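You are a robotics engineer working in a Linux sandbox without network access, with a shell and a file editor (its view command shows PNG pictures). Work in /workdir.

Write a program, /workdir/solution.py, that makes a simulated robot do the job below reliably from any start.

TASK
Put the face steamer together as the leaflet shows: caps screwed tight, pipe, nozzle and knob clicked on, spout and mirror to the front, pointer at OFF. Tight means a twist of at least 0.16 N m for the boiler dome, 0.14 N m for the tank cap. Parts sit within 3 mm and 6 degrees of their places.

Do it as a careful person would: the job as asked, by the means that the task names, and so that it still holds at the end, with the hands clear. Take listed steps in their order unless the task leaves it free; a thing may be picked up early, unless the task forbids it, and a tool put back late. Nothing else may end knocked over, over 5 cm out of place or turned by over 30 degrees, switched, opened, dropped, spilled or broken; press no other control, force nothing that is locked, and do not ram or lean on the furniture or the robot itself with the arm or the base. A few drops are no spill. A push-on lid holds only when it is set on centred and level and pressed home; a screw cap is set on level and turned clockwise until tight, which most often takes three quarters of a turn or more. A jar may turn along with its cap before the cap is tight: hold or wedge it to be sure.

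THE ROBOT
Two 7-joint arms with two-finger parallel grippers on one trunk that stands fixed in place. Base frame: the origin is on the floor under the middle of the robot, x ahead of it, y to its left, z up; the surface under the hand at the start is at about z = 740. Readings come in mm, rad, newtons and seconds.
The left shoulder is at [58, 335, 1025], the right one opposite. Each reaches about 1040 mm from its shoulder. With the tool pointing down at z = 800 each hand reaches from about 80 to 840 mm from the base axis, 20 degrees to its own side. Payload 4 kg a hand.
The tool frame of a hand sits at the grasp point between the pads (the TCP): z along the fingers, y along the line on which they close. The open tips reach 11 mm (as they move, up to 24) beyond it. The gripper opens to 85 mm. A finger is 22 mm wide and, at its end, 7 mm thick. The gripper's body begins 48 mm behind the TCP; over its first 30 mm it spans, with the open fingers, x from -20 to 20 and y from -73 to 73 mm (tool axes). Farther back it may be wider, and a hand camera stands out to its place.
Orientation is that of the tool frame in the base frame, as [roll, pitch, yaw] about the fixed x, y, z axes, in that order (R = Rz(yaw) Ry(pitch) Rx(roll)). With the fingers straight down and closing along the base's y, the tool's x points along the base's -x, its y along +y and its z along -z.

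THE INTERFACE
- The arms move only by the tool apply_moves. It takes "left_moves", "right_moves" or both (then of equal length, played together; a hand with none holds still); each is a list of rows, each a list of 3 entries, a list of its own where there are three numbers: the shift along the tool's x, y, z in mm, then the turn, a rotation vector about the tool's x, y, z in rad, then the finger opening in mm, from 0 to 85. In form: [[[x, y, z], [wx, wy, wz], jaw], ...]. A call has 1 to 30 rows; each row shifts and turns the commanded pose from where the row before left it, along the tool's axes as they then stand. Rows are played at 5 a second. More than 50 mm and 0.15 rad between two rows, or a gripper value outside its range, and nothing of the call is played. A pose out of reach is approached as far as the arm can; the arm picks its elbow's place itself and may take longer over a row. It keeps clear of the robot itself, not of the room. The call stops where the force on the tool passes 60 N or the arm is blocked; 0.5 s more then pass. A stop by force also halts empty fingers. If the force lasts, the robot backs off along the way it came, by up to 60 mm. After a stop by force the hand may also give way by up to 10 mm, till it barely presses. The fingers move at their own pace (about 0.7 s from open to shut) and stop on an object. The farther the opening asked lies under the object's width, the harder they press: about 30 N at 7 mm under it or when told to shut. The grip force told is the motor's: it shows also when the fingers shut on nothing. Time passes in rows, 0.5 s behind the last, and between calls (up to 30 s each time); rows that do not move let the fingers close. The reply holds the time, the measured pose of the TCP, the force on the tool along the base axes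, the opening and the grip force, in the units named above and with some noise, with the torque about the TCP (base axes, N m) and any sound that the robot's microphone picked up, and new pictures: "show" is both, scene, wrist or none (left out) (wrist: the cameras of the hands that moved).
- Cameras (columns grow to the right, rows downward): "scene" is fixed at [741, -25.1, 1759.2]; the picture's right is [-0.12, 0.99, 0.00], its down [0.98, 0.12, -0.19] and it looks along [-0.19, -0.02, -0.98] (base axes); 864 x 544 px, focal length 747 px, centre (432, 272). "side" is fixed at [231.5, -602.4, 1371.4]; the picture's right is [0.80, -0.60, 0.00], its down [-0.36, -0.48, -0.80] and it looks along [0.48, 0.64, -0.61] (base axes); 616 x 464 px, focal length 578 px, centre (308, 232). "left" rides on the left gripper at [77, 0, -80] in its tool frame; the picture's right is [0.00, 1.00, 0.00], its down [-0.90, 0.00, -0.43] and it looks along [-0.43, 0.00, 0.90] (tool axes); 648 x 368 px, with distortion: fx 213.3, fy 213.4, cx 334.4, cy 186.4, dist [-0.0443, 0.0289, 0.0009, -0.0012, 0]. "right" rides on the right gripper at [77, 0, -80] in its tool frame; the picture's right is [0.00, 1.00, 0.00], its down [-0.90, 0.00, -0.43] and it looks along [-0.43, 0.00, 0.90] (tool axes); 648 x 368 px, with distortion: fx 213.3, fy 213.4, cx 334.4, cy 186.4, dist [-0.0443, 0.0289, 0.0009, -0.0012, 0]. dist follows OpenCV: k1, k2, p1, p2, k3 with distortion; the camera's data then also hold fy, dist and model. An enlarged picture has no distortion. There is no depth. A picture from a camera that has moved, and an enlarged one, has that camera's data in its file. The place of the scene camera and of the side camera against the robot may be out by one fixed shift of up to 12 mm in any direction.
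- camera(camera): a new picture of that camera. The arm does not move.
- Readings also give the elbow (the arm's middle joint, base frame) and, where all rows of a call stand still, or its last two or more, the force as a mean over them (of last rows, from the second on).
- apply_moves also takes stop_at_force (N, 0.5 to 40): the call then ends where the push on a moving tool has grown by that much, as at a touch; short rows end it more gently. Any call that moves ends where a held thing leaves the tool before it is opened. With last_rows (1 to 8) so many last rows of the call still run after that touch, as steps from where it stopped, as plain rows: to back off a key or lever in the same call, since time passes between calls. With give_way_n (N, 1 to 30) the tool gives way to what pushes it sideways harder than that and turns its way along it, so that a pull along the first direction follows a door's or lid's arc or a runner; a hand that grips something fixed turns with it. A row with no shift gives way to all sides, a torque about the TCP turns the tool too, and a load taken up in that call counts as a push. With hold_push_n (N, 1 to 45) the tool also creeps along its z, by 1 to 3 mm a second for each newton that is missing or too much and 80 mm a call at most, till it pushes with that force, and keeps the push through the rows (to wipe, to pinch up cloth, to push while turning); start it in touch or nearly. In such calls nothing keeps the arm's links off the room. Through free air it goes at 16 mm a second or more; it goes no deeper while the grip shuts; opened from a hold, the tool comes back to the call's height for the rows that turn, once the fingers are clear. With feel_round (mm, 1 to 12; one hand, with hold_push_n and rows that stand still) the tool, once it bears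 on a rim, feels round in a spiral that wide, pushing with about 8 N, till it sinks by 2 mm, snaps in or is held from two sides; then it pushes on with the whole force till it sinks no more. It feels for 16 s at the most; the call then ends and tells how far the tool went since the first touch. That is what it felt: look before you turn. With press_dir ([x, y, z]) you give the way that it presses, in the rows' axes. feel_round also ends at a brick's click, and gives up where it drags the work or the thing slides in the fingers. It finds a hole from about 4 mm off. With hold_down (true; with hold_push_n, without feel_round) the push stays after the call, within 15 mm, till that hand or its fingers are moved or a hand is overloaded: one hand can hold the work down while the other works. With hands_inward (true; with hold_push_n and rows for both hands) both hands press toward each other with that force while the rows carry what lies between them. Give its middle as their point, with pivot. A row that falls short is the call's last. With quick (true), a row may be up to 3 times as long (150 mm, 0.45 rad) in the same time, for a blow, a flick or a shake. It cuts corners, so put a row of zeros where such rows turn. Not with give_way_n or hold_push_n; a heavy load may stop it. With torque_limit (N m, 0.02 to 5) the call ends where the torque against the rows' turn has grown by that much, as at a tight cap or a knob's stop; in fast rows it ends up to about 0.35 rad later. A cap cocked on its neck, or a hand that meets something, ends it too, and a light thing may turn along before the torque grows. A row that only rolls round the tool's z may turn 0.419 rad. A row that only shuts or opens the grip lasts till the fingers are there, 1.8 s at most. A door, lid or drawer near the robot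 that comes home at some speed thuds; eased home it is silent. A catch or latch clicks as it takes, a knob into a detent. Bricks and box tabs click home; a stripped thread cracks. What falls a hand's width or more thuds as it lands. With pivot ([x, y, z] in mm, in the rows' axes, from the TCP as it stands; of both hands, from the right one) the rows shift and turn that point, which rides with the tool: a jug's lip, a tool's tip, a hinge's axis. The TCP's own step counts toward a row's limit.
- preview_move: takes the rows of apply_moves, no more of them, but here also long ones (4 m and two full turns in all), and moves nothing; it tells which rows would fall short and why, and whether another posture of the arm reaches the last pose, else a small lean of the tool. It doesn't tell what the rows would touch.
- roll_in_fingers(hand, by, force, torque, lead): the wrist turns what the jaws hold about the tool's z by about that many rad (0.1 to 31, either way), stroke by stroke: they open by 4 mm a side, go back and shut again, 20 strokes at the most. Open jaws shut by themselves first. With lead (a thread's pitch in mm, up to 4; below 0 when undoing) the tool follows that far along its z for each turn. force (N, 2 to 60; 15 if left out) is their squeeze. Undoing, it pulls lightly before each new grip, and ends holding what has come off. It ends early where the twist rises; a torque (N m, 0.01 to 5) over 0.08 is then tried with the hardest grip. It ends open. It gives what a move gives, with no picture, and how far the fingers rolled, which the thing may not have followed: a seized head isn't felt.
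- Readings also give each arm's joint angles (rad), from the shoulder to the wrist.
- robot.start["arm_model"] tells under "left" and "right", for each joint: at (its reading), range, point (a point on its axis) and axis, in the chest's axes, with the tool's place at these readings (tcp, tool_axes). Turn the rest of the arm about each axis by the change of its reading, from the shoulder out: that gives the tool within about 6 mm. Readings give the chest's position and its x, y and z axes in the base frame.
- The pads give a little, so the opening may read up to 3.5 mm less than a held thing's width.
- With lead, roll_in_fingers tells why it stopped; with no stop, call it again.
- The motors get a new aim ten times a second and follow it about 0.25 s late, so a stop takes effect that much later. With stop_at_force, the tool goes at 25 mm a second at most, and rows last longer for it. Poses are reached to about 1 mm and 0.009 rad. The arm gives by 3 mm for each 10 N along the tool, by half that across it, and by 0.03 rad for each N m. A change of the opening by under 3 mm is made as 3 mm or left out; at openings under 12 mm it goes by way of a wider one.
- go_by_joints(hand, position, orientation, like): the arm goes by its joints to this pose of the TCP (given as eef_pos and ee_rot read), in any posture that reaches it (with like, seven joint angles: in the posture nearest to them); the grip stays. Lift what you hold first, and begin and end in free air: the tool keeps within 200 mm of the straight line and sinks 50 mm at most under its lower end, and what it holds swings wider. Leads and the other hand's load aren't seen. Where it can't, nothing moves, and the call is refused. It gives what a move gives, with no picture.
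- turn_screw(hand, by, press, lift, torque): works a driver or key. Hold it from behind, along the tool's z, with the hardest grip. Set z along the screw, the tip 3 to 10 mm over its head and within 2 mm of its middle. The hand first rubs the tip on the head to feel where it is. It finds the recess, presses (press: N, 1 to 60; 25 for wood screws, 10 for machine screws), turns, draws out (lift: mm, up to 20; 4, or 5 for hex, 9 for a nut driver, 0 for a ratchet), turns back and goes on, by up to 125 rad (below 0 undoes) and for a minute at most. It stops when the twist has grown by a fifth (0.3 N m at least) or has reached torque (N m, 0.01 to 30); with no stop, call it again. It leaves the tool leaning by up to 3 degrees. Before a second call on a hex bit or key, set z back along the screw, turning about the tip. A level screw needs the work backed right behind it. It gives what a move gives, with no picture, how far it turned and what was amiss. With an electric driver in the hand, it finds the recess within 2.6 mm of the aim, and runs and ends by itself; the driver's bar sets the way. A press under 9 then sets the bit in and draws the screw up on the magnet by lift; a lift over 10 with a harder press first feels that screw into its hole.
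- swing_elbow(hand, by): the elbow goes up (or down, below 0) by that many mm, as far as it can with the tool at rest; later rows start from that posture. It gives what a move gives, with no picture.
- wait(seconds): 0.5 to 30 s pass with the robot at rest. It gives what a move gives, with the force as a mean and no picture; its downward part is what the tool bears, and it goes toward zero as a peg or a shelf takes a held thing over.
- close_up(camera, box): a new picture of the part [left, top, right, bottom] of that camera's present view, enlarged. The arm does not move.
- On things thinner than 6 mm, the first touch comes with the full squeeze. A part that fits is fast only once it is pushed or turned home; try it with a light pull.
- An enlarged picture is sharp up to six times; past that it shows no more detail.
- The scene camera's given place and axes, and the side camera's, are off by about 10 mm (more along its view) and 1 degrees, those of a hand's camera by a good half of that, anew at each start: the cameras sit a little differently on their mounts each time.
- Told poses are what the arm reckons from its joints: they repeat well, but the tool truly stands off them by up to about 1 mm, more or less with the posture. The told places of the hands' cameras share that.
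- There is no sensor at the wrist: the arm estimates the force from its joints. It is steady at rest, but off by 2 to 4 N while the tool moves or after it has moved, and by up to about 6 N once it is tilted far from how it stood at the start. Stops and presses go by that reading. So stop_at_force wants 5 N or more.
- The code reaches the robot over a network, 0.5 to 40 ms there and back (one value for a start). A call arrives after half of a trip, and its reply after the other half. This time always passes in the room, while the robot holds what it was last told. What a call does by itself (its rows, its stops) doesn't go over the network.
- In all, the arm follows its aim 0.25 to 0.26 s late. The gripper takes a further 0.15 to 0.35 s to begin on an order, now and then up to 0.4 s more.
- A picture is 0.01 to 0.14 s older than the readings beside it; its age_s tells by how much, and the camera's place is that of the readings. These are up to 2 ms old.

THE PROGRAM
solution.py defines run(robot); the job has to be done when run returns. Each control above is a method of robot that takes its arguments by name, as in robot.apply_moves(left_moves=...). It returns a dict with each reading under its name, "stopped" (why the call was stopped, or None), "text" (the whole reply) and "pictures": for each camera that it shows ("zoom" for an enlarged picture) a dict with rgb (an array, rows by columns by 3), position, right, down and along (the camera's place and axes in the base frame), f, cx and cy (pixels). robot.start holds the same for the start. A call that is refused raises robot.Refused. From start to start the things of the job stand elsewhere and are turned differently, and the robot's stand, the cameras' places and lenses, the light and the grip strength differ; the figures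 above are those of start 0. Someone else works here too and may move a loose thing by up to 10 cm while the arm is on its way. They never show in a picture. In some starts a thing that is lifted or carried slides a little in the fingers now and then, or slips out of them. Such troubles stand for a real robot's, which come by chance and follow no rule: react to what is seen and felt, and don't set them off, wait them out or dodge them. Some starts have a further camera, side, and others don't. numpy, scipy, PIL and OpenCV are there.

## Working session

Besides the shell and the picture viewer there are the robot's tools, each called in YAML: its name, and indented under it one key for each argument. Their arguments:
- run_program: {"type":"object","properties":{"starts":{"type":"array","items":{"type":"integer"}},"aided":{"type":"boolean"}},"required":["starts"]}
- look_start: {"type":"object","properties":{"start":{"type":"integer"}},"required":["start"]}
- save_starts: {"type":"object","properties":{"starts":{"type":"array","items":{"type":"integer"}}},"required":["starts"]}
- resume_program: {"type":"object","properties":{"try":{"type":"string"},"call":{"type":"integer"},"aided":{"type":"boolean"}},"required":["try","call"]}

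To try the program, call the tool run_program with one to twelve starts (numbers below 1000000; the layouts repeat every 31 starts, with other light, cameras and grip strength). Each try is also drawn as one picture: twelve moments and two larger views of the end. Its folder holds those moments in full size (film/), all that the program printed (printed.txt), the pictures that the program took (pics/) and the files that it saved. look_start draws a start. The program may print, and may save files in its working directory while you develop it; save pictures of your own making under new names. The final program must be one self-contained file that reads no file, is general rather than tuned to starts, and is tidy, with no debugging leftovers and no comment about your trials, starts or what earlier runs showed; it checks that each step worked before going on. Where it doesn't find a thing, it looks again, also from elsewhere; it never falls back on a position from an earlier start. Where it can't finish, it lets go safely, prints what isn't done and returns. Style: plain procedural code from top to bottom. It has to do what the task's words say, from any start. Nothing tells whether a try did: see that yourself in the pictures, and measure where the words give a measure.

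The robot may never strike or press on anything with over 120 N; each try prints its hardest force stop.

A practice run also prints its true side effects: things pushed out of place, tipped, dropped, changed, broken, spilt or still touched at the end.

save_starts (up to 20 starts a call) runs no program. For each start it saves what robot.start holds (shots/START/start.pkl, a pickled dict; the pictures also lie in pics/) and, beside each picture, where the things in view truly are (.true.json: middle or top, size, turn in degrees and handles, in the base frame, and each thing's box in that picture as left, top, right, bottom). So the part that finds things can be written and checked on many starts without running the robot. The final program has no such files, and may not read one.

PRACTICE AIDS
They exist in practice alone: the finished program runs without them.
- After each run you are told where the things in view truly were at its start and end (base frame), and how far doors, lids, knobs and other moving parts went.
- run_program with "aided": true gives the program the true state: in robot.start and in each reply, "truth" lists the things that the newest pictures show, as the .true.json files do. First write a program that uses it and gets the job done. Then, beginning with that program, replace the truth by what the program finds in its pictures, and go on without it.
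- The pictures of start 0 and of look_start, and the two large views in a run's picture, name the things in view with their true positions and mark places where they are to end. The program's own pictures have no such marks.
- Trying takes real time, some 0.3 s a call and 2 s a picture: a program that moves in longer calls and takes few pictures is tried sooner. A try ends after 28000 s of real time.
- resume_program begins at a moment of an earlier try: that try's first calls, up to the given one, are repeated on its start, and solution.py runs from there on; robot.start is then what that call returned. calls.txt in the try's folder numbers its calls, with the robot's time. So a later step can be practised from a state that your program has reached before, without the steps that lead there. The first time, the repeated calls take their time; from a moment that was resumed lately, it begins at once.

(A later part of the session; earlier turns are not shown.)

```bash
cd /workdir && wc -l src/*.py && cat src/a_head.py src/b_shapes.py src/c_kit.py
```

```text
   69 src/a_head.py
   81 src/b_shapes.py
   84 src/c_kit.py
  197 src/d_vision.py
  213 src/e_arms.py
  195 src/f_looking.py
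  317 src/g_job.py
   50 src/z_debug.py
 1206 total
"""Assemble the face steamer in the order of its leaflet.

Lengths are in mm and angles in degrees. Poses are 4 x 4 matrices; a part's frame stands in
the middle of its foot with z up. Things are located by fitting the edges of their shapes
to camera pictures.
"""
from types import SimpleNamespace as Record

import cv2
import numpy as np
from scipy.optimize import least_squares
from scipy.spatial.transform import Rotation

inverse = np.linalg.inv
norm = np.linalg.norm


# ------------------------------------------------------------------------------------ poses

def shift(x=0.0, y=0.0, z=0.0):
    pose = np.eye(4)
    pose[:3, 3] = x, y, z
    return pose


def turn(axis, angle):
    pose = np.eye(4)
    pose[:3, :3] = Rotation.from_euler(axis, angle, degrees=True).as_matrix()
    return pose


def nudge(step):
    """The pose(s) for step(s) made of a shift and a rotation vector."""
    step = np.asarray(step, float)
    pose = np.zeros(step.shape[:-1] + (4, 4))
    pose[..., :3, :3] = Rotation.from_rotvec(np.radians(step[..., 3:])).as_matrix()
    pose[..., :3, 3] = step[..., :3]
    pose[..., 3, 3] = 1
    return pose


def step_of(pose):
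    return np.r_[pose[:3, 3], np.degrees(Rotation.from_matrix(pose[:3, :3]).as_rotvec())]


def place(pose, points):
    return points @ np.swapaxes(pose[..., :3, :3], -1, -2) + pose[..., None, :3, 3]


def unit(vectors):
    return vectors / np.maximum(norm(vectors, axis=-1, keepdims=True), 1e-9)


def wrap(angle):
    return (angle + 180) % 360 - 180


def yaw_of(pose):
    return np.degrees(np.arctan2(pose[1, 0], pose[0, 0]))


def tilt_of(pose):
    return np.degrees(np.arccos(np.clip(pose[2, 2], -1, 1)))


def gap(a, b):
    """The horizontal distance between two poses."""
    return norm(a[:2, 3] - b[:2, 3])


# ----------------------------------------------------------------------------------- shapes

# Log red / green, log blue / green and log brightness against the picture, then their spreads.
COLOURS = dict(
    teal=(-1.3, 0, 0, 0.35, 0.25, 3), orange=(1.15, -1, -0.5, 0.35, 0.45, 3), yellow=(0.35, -2, 0, 0.3, 0.6, 3),
    white=(0, 0, 0.9, 0.22, 0.22, 0.7), pale=(0, -0.4, 0.9, 0.25, 0.25, 0.8), black=(-0.1, 0.2, -1.6, 0.3, 0.25, 0.7),
    brown=(0.75, -0.15, -1.4, 0.45, 0.3, 0.8), green=(-0.85, -0.7, -1.8, 0.35, 0.4, 0.9),
    copper=(0.4, -0.2, -0.6, 0.5, 0.35, 1.5), steel=(-0.05, 0.1, 0, 0.3, 0.25, 3),
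    glass=(-0.75, 0.55, 0, 0.25, 0.22, 0.8), blue=(-0.45, 0.42, -0.4, 0.25, 0.22, 2),
    shiny=(0, 0, 0, 0.8, 0.9, 3))


def solid(colour, profile, core=(0, 0), sides=48, pose=np.eye(4), spacing=2.0):
    """Sweep a profile of (radius, height) points round a rectangular core.

    The result holds the faces, coloured spots on them, and samples of every edge with the
    normals on its two sides.
    """
    angle = (np.arange(sides) + 0.5) * 2 * np.pi / sides
    around = np.c_[np.cos(angle), np.sin(angle)] / np.cos(np.pi / sides)
    rings = np.array([np.c_[(around * r + np.sign(around) * core) * (r > 0), np.full(sides, z)]
                      for r, z in profile])
    rings = place(pose, rings)
    after = np.roll(rings, -1, axis=1)
    faces = np.stack([rings[:-1], after[:-1], after[1:], rings[1:]], axis=2)
    normals = unit(np.cross(faces[:, :, 2] - faces[:, :, 0], faces[:, :, 3] - faces[:, :, 1]))
    padded = np.concatenate([0 * normals[:1], normals, 0 * normals[:1]])
    start, end, one, other = (np.concatenate(pair).reshape(-1, 3) for pair in (
        (rings, rings[:-1]), (after, rings[1:]),
        (padded[:-1], normals), (padded[1:], np.roll(normals, 1, axis=1))))
    length = norm(end - start, axis=1)
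    count = np.ceil(length / spacing - 0.05).astype(int)
    edge = np.repeat(np.arange(len(count)), count)
    along = np.concatenate([(np.arange(n) + 0.5) / n for n in count if n])
    area = norm(np.cross(faces[:, :, 2] - faces[:, :, 0], faces[:, :, 3] - faces[:, :, 1]), axis=2)
    faces, normals, random = faces.reshape(-1, 4, 3), normals.reshape(-1, 3), np.random.default_rng(0)
    face = random.choice(area.size, int(area.sum() / 6 / spacing ** 2) + 1, p=area.ravel() / area.sum())
    return dict(faces=faces, normals=normals,
                spots=np.einsum('ij,ijk->ik', random.dirichlet(np.ones(4) / 2, len(face)), faces[face]),
                spot_normals=normals[face], spot_colours=np.tile(COLOURS[colour], (len(face), 1)),
                points=start[edge] + along[:, None] * (end - start)[edge],
                tangents=unit(end - start)[edge], one=one[edge], other=other[edge],
                lengths=(length / np.maximum(count, 1))[edge])


def block(colour, size, pose=np.eye(4), spacing=2.0):
    x, y, z = size
    return solid(colour, [(0, 0), (0.5, 0), (0.5, z), (0, z)], (x / 2 - 0.5, y / 2 - 0.5), 4, pose, spacing)


def patch(colour, size, pose):
    """A flat rectangle, or a disc if one length is given."""
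    if len(size) == 1:
        return solid(colour, [(size[0] / 2, 0), (0, 0)], pose=pose)
    return solid(colour, [(0.5, 0), (0, 0)], (size[0] / 2 - 0.5, size[1] / 2 - 0.5), 4, pose)


def joined(*solids):
    return {key: np.concatenate([s[key] for s in solids]) for key in solids[0]}


def moved(shape, pose):
    places = {key: place(pose, shape[key]) for key in ('faces', 'spots', 'points')}
    directions = {key: shape[key] @ pose[:3, :3].T for key in ('normals', 'spot_normals', 'tangents', 'one', 'other')}
    return {**shape, **places, **directions}


def hidden(points, eye, shape):
    """Which points the shape hides from the eye; all are given in the shape's frame."""
    corners = shape['faces'] - eye
    facing = np.einsum('ij,ij->i', shape['normals'], corners[:, 0])
    front = facing < 0
    corners, rays = corners[front], points - eye
    sides = np.cross(corners, np.roll(corners, -1, axis=1))
    inside = np.ones((len(points), len(corners)), bool)
    for k in range(4):
        inside &= rays @ sides[:, k].T <= 1e-6
    hit = facing[front] / np.minimum(rays @ shape['normals'][front].T, -1e-9)
    return (inside & (hit < 1 - 0.8 / norm(rays, axis=1)[:, None])).any(axis=1)


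# ---------------------------------------------------------------------------------- the kit

def rounded(r, z, dr, dz):
    """Profile points of a quarter ellipse from (r, z) to (r - dr, z + dz)."""
    return [(r - dr + dr * np.cos(a), z + dz * np.sin(a)) for a in np.linspace(0, np.pi / 2, 6)]


TABLE, TRAY_FLOOR, DECK = 740, 4, 52
TANK_AT, BOILER_AT, KNOB_AT = shift(55, 22), shift(-52, 15), shift(-58, -50)
VIAL_AT, BATTERY_AT, MIRROR_AT = shift(0, -46), shift(60, -46), shift(2, 60)
SPOUT = shift(z=24.8) @ turn('x', 72)
DISC = shift(z=125) @ turn('x', 90)

TRAY = solid('blue', [(14, 0), (14, 12), (10, 12), (10, TRAY_FLOOR), (0, TRAY_FLOOR)], (106, 131), 16, spacing=6)
HOUSING = joined(
    solid('white', [(22.4, 0)] + rounded(22.4, DECK - 4, 4, 4) + [(0, DECK)], (82.6, 52.6), 32, spacing=4),
    solid('copper', [(25.4, DECK), (25.4, 63.5), (21.6, 63.5), (21.6, 26)], pose=BOILER_AT),
    solid('steel', [(4, DECK), (4, 61), (3, 62), (0, 62)], sides=16, pose=KNOB_AT),
    *[patch('black', size, at @ shift(z=DECK)) for size, at in (
        ((52.8, 52.8), TANK_AT), ((46.8, 18.8), BATTERY_AT), ((10.6, 6.6), MIRROR_AT), ((20.4,), VIAL_AT))])
SHAPES = dict(
    tank=joined(solid('glass', [(0, 0), (2.7, 0), (5.3, 2.6), (5.3, 80), (0, 80)], (20.3, 20.3), 16),
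                solid('glass', [(16.8, 80), (16.8, 92), (12.6, 92), (12.6, 80)])),
    cup=solid('steel', [(0, 0), (18.8, 0), (20.85, 2), (20.85, 56), (18.8, 56), (18.1, 55.3), (18.1, 4)]),
    filter=joined(solid('white', [(0, 0), (9, 0), (11, 2), (11, 61)]),
                  solid('yellow', [(0, 61), (15.4, 61), (15.4, 71), (0, 71)])),
    ring=solid('orange', [(22.1, 0), (25.5, 0), (25.5, 8.1), (22.2, 8.1), (21.6, 7.5), (21.6, 0.5), (22.1, 0)]),
    basket=solid('teal', [(0, 0), (15.7, 0), (17.2, 1.5), (17.2, 20.5), (21, 20.5), (21, 30.9), (15.6, 30.9),
                          (14.1, 29.5), (14.1, 4)]),
    cucumber=joined(solid('green', [(0, 0), (11.7, 0), (11.7, 38.5), (10.2, 40)]), patch('pale', [20.3], shift(z=40))),
    cap=solid('teal', [(0, 0), (22.2, 0), (22.2, 26.5), (20.7, 28), (0, 28)]),
    dome=joined(solid('white', [(0, 0), (30, 0), (30, 56), (27, 62.8), (15.4, 62.8), (15.4, 77.5), (13.9, 79),
                                (10.85, 79), (10.85, 59)]), solid('copper', [(30.2, 3.4), (30.2, 10.9)])),
    knob=joined(solid('teal', [(0, 0), (14, 0), (14, 16), (12.4, 17.6), (0, 17.6)]),
                patch('white', (12.7, 2.9), shift(6.3, 0, 17.9))),
    vial=joined(solid('brown', [(0, 0), (8.7, 0), (9.7, 1), (9.7, 33.8), (7.4, 35.4)]),
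                solid('black', [(7.4, 35.4), (7.4, 47), (6.4, 48), (0, 48)])),
    battery=solid('black', [(0, 0), (0.1, 0), (1.5, 1.5), (1.5, 54.8), (0.3, 56), (0, 56)], (21.2, 7.35), 16),
    pipe=solid('copper', [(0, 0), (19.8, 0), (19.8, 39.9), (12.9, 39.9), (12.9, 52.5), (11.4, 54), (8.85, 54),
                          (8.85, 20)]),
    nozzle=joined(solid('white', [(0, 0), (21, 0)] + rounded(21, 33.8, 13.2, 9.3) + [(0, 43.1)]),
                  solid('teal', [(10.9, 12), (13.9, 37.9), (12.9, 38.9), (10.5, 38.9)], pose=SPOUT),
                  patch('black', [21], SPOUT @ shift(z=38.9))),
    mirror=joined(block('shiny', (9.5, 5.6, 97)), patch('shiny', [51.8], DISC @ shift(z=4.4)),
                  solid('teal', [(0, -5), (28, -5), (29, -4), (29, 3.3), (28, 4.3), (25.9, 4.3)], pose=DISC)))


def kit_part(seat, entry, width, zone, symmetry=0, spins=range(0, 360, 10), squeeze=8, finish='set', **more):
    """What the robot needs to know about a part besides its shape.

    seat      its place on the housing
    entry     how far above that place it can first touch its seat
    width     its width between the pads, and zone the heights at which they may touch it
    symmetry  the turn after which it is the same again (0: round)
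    spins     the turns of the tool against the part at which it can be gripped
    squeeze   how far under its width the jaws are told to close
    """
    usual = dict(leans=(0, 8, 15, 22, 30, -12, -22), offset=0, stands=0, drop=0, play=(2, 0.3, 3.5, 0.4, 4, 0.5))
    return Record(seat=seat, entry=entry, width=width, zone=zone, symmetry=symmetry, spins=np.array(spins),
                  squeeze=squeeze, finish=finish, **{**usual, **more})


# In the order of the leaflet. The housing's front is its -y side, and OFF lies along its x.
PARTS = dict(
    cup=kit_part(BOILER_AT @ shift(z=26), 37.5, 41.8, (40, 56)),
    tank=kit_part(TANK_AT @ shift(z=26), 26, 51.6, (52, 80), 90, (0, 90, 180, 270)),
    filter=kit_part(TANK_AT @ shift(z=57), 61, 31, (61.7, 71)),
    ring=kit_part(BOILER_AT @ shift(z=64), 18, 6.4, (2.8, 8), squeeze=6.4, finish='drop', leans=(0,),
                  offset=23, stands=7.5, drop=15.7, play=(1.5, 1, 1.5, 5, 5, 0.5)),
    basket=kit_part(BOILER_AT @ shift(z=61.5), 20.5, 42, (21.3, 31)),
    cucumber=kit_part(BOILER_AT @ shift(z=66), 27, 24, (28.5, 38.5), squeeze=2),
    dome=kit_part(BOILER_AT @ shift(z=52.5), 53.5, 60, (32, 56), finish='screw'),
    cap=kit_part(TANK_AT @ shift(z=106), 22, 44.6, (6, 26), finish='screw'),
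    knob=kit_part(KNOB_AT @ shift(z=52.4), 10, 28, (3.5, 16), 360, squeeze=18, finish='snap',
                  play=(2, 0.3, 3, 0.4, 4, 4)),
    vial=kit_part(VIAL_AT @ shift(z=32), 20, 19.6, (22, 34)),
    battery=kit_part(BATTERY_AT @ shift(z=26), 26, 45.6, (32, 55), 180, (90, 270)),
    pipe=kit_part(BOILER_AT @ shift(z=115.5), 16, 39.8, (14, 40), squeeze=18, finish='snap'),
    nozzle=kit_part(BOILER_AT @ shift(z=155.5), 14, 42, (10, 34), 360,
                    [side + aside for side in (90, 270) for aside in range(-24, 25, 8)],
                    squeeze=18, finish='snap', play=(2, 0.3, 3, 0.4, 4, 4)),
    mirror=kit_part(MIRROR_AT @ shift(z=26), 26, 58, (113, 137), 360, (90, 270), play=(2, 0.3, 3, 2, 3, 1.5)))
```

```bash
cd /workdir && cat src/d_vision.py src/e_arms.py
```

```text
# --------------------------------------------------------------------------------- pictures

def make_view(picture, mount=np.eye(4)):
    """Prepare a picture for fitting. mount corrects the camera's told pose."""
    u, _, vt = np.linalg.svd(np.c_[picture['right'], picture['down'], picture['along']])
    told = shift(*picture['position'])
    told[:3, :3] = u @ vt
    light = cv2.GaussianBlur((picture['rgb'].astype(np.float32) / 255) ** 2.2, (0, 0), 0.9)
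    level = (cv2.GaussianBlur(light.mean(axis=2), (0, 0), 5)[..., None] + 0.004) ** 0.7
    gx, gy = (cv2.Sobel(light, -1, dx, 1 - dx, scale=0.125) / level for dx in (1, 0))
    tensor = np.dstack([(gx * gx).sum(2), (gx * gy).sum(2), (gy * gy).sum(2)])
    energy = tensor[..., 0] + tensor[..., 2]
    floor = max(0.018 ** 2, 6 * np.median(energy))
    lines = np.dstack([tensor[..., 0] - tensor[..., 2], 2 * tensor[..., 1]]) / (energy + floor)[..., None]
    red, green, blue = np.log(light + 0.01).transpose(2, 0, 1)
    brightness = (red + green + blue) / 3
    hues = np.dstack([red - green, blue - green, brightness - np.median(brightness)])
    return Record(told=told, pose=told @ mount, f=picture['f'], hues=hues, tensor=tensor, floor=floor,
                  centre=np.array([picture['cx'], picture['cy']]) - 0.5, lines=lines.astype(np.float32),
                  size=np.array(light.shape[1::-1]), margin=-4, blurred={}, blockers=[])


def project(view, pose, points):
    """Pixels of points given in the frame(s) pose."""
    seen = place(inverse(view.pose) @ pose, points)
    return seen[..., :2] / np.maximum(seen[..., 2:], 1) * view.f + view.centre


def sample(image, pixels):
    flat = pixels.reshape(-1, pixels.shape[-2], 2).astype(np.float32)
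    values = cv2.remap(image, flat, None, cv2.INTER_LINEAR, borderMode=cv2.BORDER_CONSTANT)
    return values.reshape(pixels.shape[:-1] + (-1,))


def in_sight(view, shape, pose, points, others):
    """Which of a thing's points lie in the picture and are not hidden."""
    seen = (abs(project(view, pose, points) - view.size / 2) < view.size / 2 + view.margin).all(axis=1)
    for blocker, frame in [(shape, pose)] + view.blockers + list(others):
        back = inverse(frame)
        seen[seen] = ~hidden(place(back @ pose, points[seen]), (back @ view.pose)[:3, 3], blocker)
    return seen


def thinned(indices, most):
    return indices if len(indices) <= most else np.random.default_rng(0).choice(indices, most, replace=False)


def outline(view, shape, pose, others=(), most=900):
    """Samples of the creases and contours of a thing that the view shows."""
    to_eye = (inverse(pose) @ view.pose)[:3, 3] - shape['points']
    one, other = (np.einsum('ij,ij->i', shape[side], to_eye) for side in ('one', 'other'))
    crease = 1 - np.einsum('ij,ij->i', shape['one'], shape['other'])
    contour = one * other <= 0
    chosen = thinned(np.flatnonzero((contour | (crease > 0.2)) & ((one > 0) | (other > 0))), most)
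    chosen = chosen[in_sight(view, shape, pose, shape['points'][chosen], others)]
    points = shape['points'][chosen]
    run = project(view, pose, points + 0.1 * shape['tangents'][chosen]) - project(view, pose, points)
    weights = norm(run, axis=1) * 10 * shape['lengths'][chosen] * np.where(contour, 1, 0.6 * crease)[chosen]
    return Record(index=chosen, points=points, normals=unit(run[:, ::-1] * [1, -1]), weights=weights)


def edge_scores(view, edges, poses, blur):
    """For each pose, the share of the outline that lies on picture edges of its direction."""
    if len(edges.points) < 5:
        return np.zeros(poses.shape[:-2])
    if blur not in view.blurred:
        view.blurred[blur] = cv2.GaussianBlur(view.lines, (0, 0), blur) * max(1, blur / 2)
    nx, ny = edges.normals.T
    seen = sample(view.blurred[blur], project(view, poses, edges.points))
    match = np.clip(seen[..., 0] * (nx * nx - ny * ny) + seen[..., 1] * 2 * nx * ny, -0.3, 1)
    return match @ edges.weights / edges.weights.sum()


def colour_scores(view, shape, pose, poses, others=(), most=400):
    """For each of the poses near pose, the share of the surface that has its colour."""
    facing = np.einsum('ij,ij->i', shape['spot_normals'], unit((inverse(pose) @ view.pose)[:3, 3] - shape['spots']))
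    chosen = thinned(np.flatnonzero(facing > 0.15), most)
    chosen = chosen[in_sight(view, shape, pose, shape['spots'][chosen], others)]
    if len(chosen) < 5:
        return np.zeros(poses.shape[:-2])
    colours = shape['spot_colours'][chosen]
    off = (sample(view.hues, project(view, poses, shape['spots'][chosen])) - colours[:, :3]) / colours[:, 3:]
    return np.exp(-0.5 * (off ** 2).sum(axis=-1)) @ facing[chosen] / facing[chosen].sum()


def match_edges(view, edges, pose, reach):
    """The picture edge next to each outline sample, within reach pixels, and its strength."""
    pixels = project(view, pose, edges.points)
    offsets = np.arange(-reach - 1, reach + 1.01, 0.5)
    tensor = sample(view.tensor, pixels[:, None] + offsets[:, None] * edges.normals[:, None])
    nx, ny = edges.normals.T[..., None]
    across = tensor[..., 0] * nx * nx + 2 * tensor[..., 1] * nx * ny + tensor[..., 2] * ny * ny
    power = np.maximum(across - 3 * (tensor[..., 0] + tensor[..., 2] - across), 0)
    before, here, after = np.sqrt(across[:, :-4]), np.sqrt(across[:, 2:-2]), np.sqrt(across[:, 4:])
    peak = (across[:, 2:-2] >= across[:, 1:-3]) & (across[:, 2:-2] >= across[:, 3:-1])
    strength = peak * power[:, 2:-2] / (power[:, 2:-2] + view.floor)
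    pick = np.arange(len(pixels)), (strength * np.exp(-(offsets[2:-2] / reach) ** 2)).argmax(axis=1)
    bend = np.minimum(before[pick] - 2 * here[pick] + after[pick], -1e-9)
    offset = offsets[2:-2][pick[1]] + np.clip(0.5 * (before[pick] - after[pick]) / bend, -0.7, 0.7)
    return pixels + offset[:, None] * edges.normals, strength[pick]


def refine(views, shape, pose_of, step, spread, others):
    """Move a thing by Gauss-Newton steps until its outline lies on the pictures' edges."""
    probes = np.vstack([np.zeros(6), 0.01 * np.eye(6)])
    for reach in (6, 4, 3, 2, 2, 2):
        if reach in (6, 3):
            outlines = [outline(view, shape, pose_of(step), others) for view in views]
        poses = pose_of(step + probes)
        hessian, gradient, matched, total = np.diag(spread ** -2.0), -step / spread ** 2, 0, 0
        for view, edges in zip(views, outlines):
            if len(edges.points) < 5:
                continue
            found, strength = match_edges(view, edges, poses[0], reach)
            errors = ((found - project(view, poses, edges.points)) * edges.normals).sum(axis=2)
            slopes = (errors[0] - errors[1:]) / 0.01
            weights = edges.weights * strength / (1 + (errors[0] / (0.35 * reach)) ** 2)
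            hessian = hessian + slopes * weights @ slopes.T / 15
            gradient = gradient + slopes * weights @ errors[0] / 15
            matched, total = matched + weights.sum(), total + edges.weights.sum()
        step = step + np.linalg.solve(hessian, gradient)
    return step, matched / max(total, 200)


def fit(views, shape, pose, spread, frame=None, others=(), tries=5):
    """The pose that best explains the views, and the share of the outline it explains.

    spread tells how far the thing may be off pose, as a step in the axes of frame.
    """
    frame = pose if frame is None else frame
    spread, rest = np.maximum(spread, 1e-3), inverse(frame) @ pose

    def pose_of(step):
        return frame @ nudge(step) @ rest

    starts = [np.zeros(6)]
    edges = outline(views[0], shape, pose, others, 220)
    if tries and len(edges.points) >= 5:
        steps = np.random.default_rng(0).uniform(-2.2, 2.2, (3000, 6)) * spread
        poses = pose_of(steps)
        scores, pixels = edge_scores(views[0], edges, poses, 3), project(views[0], poses, edges.points[::8])
        for _ in range(tries):
            best = scores.argmax()
            starts.append(steps[best])
            scores[np.abs(pixels - pixels[best]).max(axis=(1, 2)) < 7] = -1
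    results = [refine(views, shape, pose_of, step, spread, others) for step in starts]
    step, quality = max(results, key=lambda r: r[1] - 0.004 * ((r[0] / spread) ** 2).sum())
    return pose_of(step), quality


def best_yaw(view, shape, pose, others=()):
    """The thing turned about its axis so that it looks most like the picture."""
    poses = [pose @ turn('z', yaw) for yaw in range(0, 360, 10)]
    return max(poses, key=lambda p: edge_scores(view, outline(view, shape, p, others), p, 2)
               + colour_scores(view, shape, p, p, others))


def search(view, shape, rests, middle, reach, ground, slack=1.0, count=4):
    """Look for a thing that rests in one of the given poses on the ground around middle.

    Returns (score, pose) of the best few places, best first.
    """
    size = np.ptp(shape['points'], axis=0)[:2].max()
    distance = norm(view.pose[:3, 3] - [middle[0], middle[1], TABLE])
    pitch = max(size / 12, 3)
    cells = int(0.2 * distance / pitch)
    offsets = np.mgrid[-cells:cells + 1, -cells:cells + 1, :1].reshape(3, -1).T * pitch
    moves = nudge(np.c_[offsets, 0 * offsets])
    tiles = int(np.ceil(reach / pitch / (2 * cells + 1) - 0.5))
    blur = int(np.clip(0.6 * pitch * view.f / distance, 2, 12))
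    whole = Record(**{**vars(view), 'margin': np.inf, 'blockers': []})
    scores, poses = [], []
    for x, y in np.mgrid[-tiles:tiles + 1, -tiles:tiles + 1].reshape(2, -1).T * (2 * cells + 1) * pitch + middle:
        for rest in rests:
            pose = shift(x, y, TABLE + 2) @ rest
            if (abs(project(view, pose, np.zeros((1, 3))) - view.size / 2) > view.size / 2 + 0.2 * view.f).any():
                break
            trials = moves @ pose
            scores.append(edge_scores(view, outline(whole, shape, pose, most=110), trials, blur)
                          * colour_scores(whole, shape, pose, trials, most=70))
            poses.append(trials)
    if not scores:
        return []
    scores, poses = np.concatenate(scores), np.concatenate(poses)
    scores[norm(poses[:, :2, 3] - middle, axis=1) > reach] = -1
    found = []
    for _ in range(count):
        pose = poses[scores.argmax()]
        near = norm(poses[:, :2, 3] - pose[:2, 3], axis=1) < size / 2
        scores[near & (poses[:, :3, 0] @ pose[:3, 0] > 0.7)] = -1
        pose = shift(z=ground(pose) - TABLE - 2) @ pose
        spread = [0.7 * pitch, 0.7 * pitch, slack, slack / 10, slack / 10, 7 * (len(rests) > 1)]
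        pose, quality = fit([view], shape, pose, spread, shift(*pose[:3, 3]), tries=2)
        found.append((quality * colour_scores(view, shape, pose, pose), pose))
    return sorted(found, key=lambda entry: -entry[0])


# --------------------------------------------------------------------------------- the arms

DOWN = np.diag([-1.0, 1, -1, 1])
job = Record()


def call(control, **arguments):
    reply = getattr(job.robot, control)(**arguments)
    job.readings.update(reply)
    debug_reply(control, reply)  #D
    return reply


def tool_pose(arm):
    return shift(*job.readings[arm.name + '_eef_pos']) @ turn('xyz', np.degrees(job.readings[arm.name + '_ee_rot']))


def grip_width(arm):
    return job.readings[arm.name + '_grip_width']


def make_arm(name, side):
    start = job.robot.start
    model, picture = start['arm_model'][name], start['pictures'][name]
    shoulder, elbow, wrist = np.array(model['point'])[[1, 3, 5]]
    arm = Record(name=name, side=side, opening=85, held=None, grasp=None, mount=np.eye(4), parked=False,
                 shoulder=start['chest position'] + shoulder @ start['chest axes'],
                 span=norm(elbow - shoulder) + norm(wrist - elbow), hand=norm(model['tcp'] - wrist))
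    arm.lens = make_view(picture)
    arm.eye = inverse(tool_pose(arm)) @ arm.lens.told
    return arm


def spare_reach(arm, tools):
    """By how much the arm could stretch farther than these poses ask."""
    return arm.span - norm(tools[..., :3, 3] - arm.hand * tools[..., :3, 2] - arm.shoulder, axis=-1)


def winding(arm, tools):
    """How far the last joint is from the end of its range that it works near."""
    along, across = tools[..., :3, 2], tools[..., :3, 1]
    hinge = np.cross(unit(tools[..., :3, 3] - arm.hand * along - arm.shoulder) - [0, 0, 0.4], along)
    angle = np.arctan2((np.cross(across, hinge) * along).sum(-1), (across * hinge).sum(-1))
    return (arm.side * np.degrees(angle) + 70) % 360 - 70


def tip_reach(opening):
    """How far the fingertips stand beyond the tool's origin."""
    return np.sqrt(57.15 ** 2 - (opening / 2 - 4.9) ** 2) - 32


def hand_points(opening):
    """Points on the outside of the fingers, the gripper's body and the camera."""
    points = []
    for back in (0, 8, 16, 24, 32, 40, 50, 60, 70, 85):
        outer = min(opening / 2 + np.interp(back, [0, 8, 30, 85], [7, 12, 12, 57]), 60 + 0.15 * opening)
        half = np.interp(back, [0, 8, 35, 50], [9, 11, 11, 20])
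        points += [(x, side * y, tip_reach(opening) - back) for x in (-half, 0, half) for side in (-1, 1)
                   for y in np.linspace(opening / 2 + 1, outer, 2 + (back > 35))]
    points += [(45 * np.cos(a), 45 * np.sin(a), z) for a in np.arange(0, 6.2, 0.35) for z in (-80, -120)]
    points += [(x, y, z) for x, z in ((58, -82), (72, -74), (86, -68), (100, -66), (110, -85)) for y in range(-27, 28, 9)]
    return np.array(points)


def finger_shape(opening):
    """A rough shape of the fingers, for telling what they hide from the camera."""
    end = tip_reach(opening)
    return joined(*[block('black', size, shift(0, side * (opening / 2 + y), z), spacing=30) for side in (-1, 1)
                    for size, y, z in (((23, 8, 40), 4.3, end - 39.5), ((26, 20, 52), 12, end - 60),
                                       ((40, 45, 30), 25, -70))])


def between(arm, start, goal, pitch, degrees):
    """Evenly spaced poses from start to goal that do not wind the last joint past its end."""
    def split(tool):
        yaw = np.degrees(np.arctan2(-tool[0, 1], tool[1, 1]))
        return yaw, turn('z', -yaw) @ shift(*-tool[:3, 3]) @ tool

    (yaw, tilt), (last_yaw, last_tilt) = split(start), split(goal)
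    unwound = arm.side * (winding(arm, goal) - winding(arm, start))
    swing, lean = unwound + wrap(last_yaw - yaw - unwound), step_of(last_tilt @ inverse(tilt))
    way = goal[:3, 3] - start[:3, 3]
    count = int(max(norm(way) / pitch, (abs(swing) + norm(lean)) / degrees)) + 1
    return np.array([shift(*start[:3, 3] + s * way) @ turn('z', yaw + s * swing) @ nudge(s * lean) @ tilt
                     for s in np.linspace(0, 1, count + 1)])


def rows_through(arm, poses):
    steps = [step_of(inverse(a) @ b) for a, b in zip([tool_pose(arm), *poses], poses)]
    return [[step[:3].tolist(), np.radians(step[3:]).tolist(), float(arm.opening)] for step in steps]


def play(arm, poses, **options):
    """Take the tool through the poses, one to a row. Returns the last reply."""
    rows = rows_through(arm, poses)
    for first in range(0, len(rows), 30):
        reply = call('apply_moves', **{arm.name + '_moves': rows[first:first + 30]}, **options)
        if reply['stopped']:
            break
    return reply


def move(arm, goal, pitch=20, still=2, **options):
    """A straight move, followed by rows in which the arm comes to rest."""
    return play(arm, [*between(arm, tool_pose(arm), goal, pitch, 6)[1:]] + [goal] * still, **options)


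def set_opening(arm, opening):
    arm.opening = np.clip(opening, 0, 85)
    return play(arm, [tool_pose(arm)])


# ------------------------------------------------------------------------ keeping clear

MAP_CORNER, MAP_SIZE = np.array([100, -750]), np.array([900, 1500])


def things(without=None):
    """Shape and pose of all that is known to stand on the table."""
    known = [(HOUSING, job.housing)] + [(TRAY, tray) for tray in job.trays]
    known += [(SHAPES[name], job.housing @ pose) for name, pose in job.fitted.items() if name != without]
    return known + [(SHAPES[name], pose) for name, pose in job.loose.items() if name != without]


def height_maps(without, margins):
    """The height of the things on the table, grown sideways by each of the margins."""
    faces = np.concatenate([place(pose, shape['faces'][shape['normals'] @ pose[2, :3] > 0.05])
                            for shape, pose in things(without)])
    heights, tops = np.full(MAP_SIZE, TABLE, np.float32), faces[:, :, 2].max(axis=1)
    corners = np.round(faces[:, :, 1::-1] - MAP_CORNER[::-1]).astype(np.int32)
    for k in np.argsort(tops):
        cv2.fillConvexPoly(heights, corners[k], float(tops[k]))
    discs = [cv2.getStructuringElement(cv2.MORPH_ELLIPSE, (2 * m + 1, 2 * m + 1)) for m in margins]
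    return [cv2.dilate(heights, disc) for disc in discs]


def depth_in(heights, tools, points):
    """How deep the points, carried by each of the tool poses, dip into a height map."""
    points = place(tools, points)
    cells = np.clip(np.round(points[..., :2] - MAP_CORNER).astype(int), 0, MAP_SIZE - 1)
    return (heights[cells[..., 0], cells[..., 1]] - points[..., 2]).max(axis=-1)


def tray_under(pose):
    for tray in job.trays:
        if (abs((inverse(tray) @ pose)[:2, 3]) < [118, 143]).all():
            return tray


def ground(pose):
    return TABLE if tray_under(pose) is None else TABLE + TRAY_FLOOR


def route(arm, goal):
    """Tool poses up from where it is, over all that is in the way, and down to the goal."""
    body = hand_points(arm.opening)
    if arm.held:
        body = np.vstack([body, place(inverse(arm.grasp), SHAPES[arm.held]['points'][::7])])
    heights, = height_maps(arm.held, [13])
    start, routes = tool_pose(arm), []
    for bow in (0, 30, -30, 70, 130, 200):
        path = between(arm, start, goal, 9, 2.5)
        inward = unit(arm.shoulder[:2] - path[:, :2, 3])
        path[:, :2, 3] += inward * bow * np.sin(np.linspace(0, np.pi, len(path)))[:, None]
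        needed = path[:, 2, 3] + np.maximum(depth_in(heights, path, body) + 12, 0)
        needed = np.minimum(np.maximum.accumulate(needed), np.maximum.accumulate(needed[::-1])[::-1])
        run = np.r_[0, np.cumsum(norm(np.diff(path[:, :2, 3], axis=0), axis=1))]
        path[:, 2, 3] = (needed - 0.8 * abs(run[:, None] - run)).max(axis=1)
        short = max(0, 4 - spare_reach(arm, path).min())
        routes.append((50 * short + abs(bow) + path[:, 2, 3].max() / 2, path))
        if not short:
            break
    path = min(routes, key=lambda entry: entry[0])[1]
    corners = [start, path[0], *path[:-1:3], path[-1], path[-1], goal]
    return [pose for a, b in zip(corners, corners[1:]) for pose in between(arm, a, b, 42, 8)[1:]] + [goal] * 2


def travel(arm, goal):
    """Go to the goal by a free route, with the other arm out of the way. Tells if it arrived."""
    for other in job.arms:
        if other is not arm and not other.parked:
            park(other)
    arm.parked = False
    stopped = play(arm, route(arm, goal))['stopped']
    miss = step_of(inverse(goal) @ tool_pose(arm))
    debug_miss(arm, miss)  #D
    return not stopped and norm(miss[:3]) < 5 and norm(miss[3:]) < 2.5


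def parking_pose(arm):
    return shift(350, arm.side * 380, TABLE + 260) @ turn('z', arm.side * 50) @ DOWN


def park(arm):
    play(arm, route(arm, parking_pose(arm)))
    arm.parked = True


def unwind(arm):
    """Bring the arm to its parking pose in the posture that the planning counts on."""
    pose = parking_pose(arm)
    for lift in (0, 60):
        try:
            call('go_by_joints', hand=arm.name, position=(pose[:3, 3] + [0, 0, lift]).tolist(),
                 orientation=Rotation.from_matrix(pose[:3, :3]).as_euler('xyz').tolist(),
                 like=[-0.3, 0.1, -0.3, 1.9, 0.1, 1.1, 2.3])
            break
        except job.robot.Refused:
            continue
    set_opening(arm, 85)
    arm.parked = True
```

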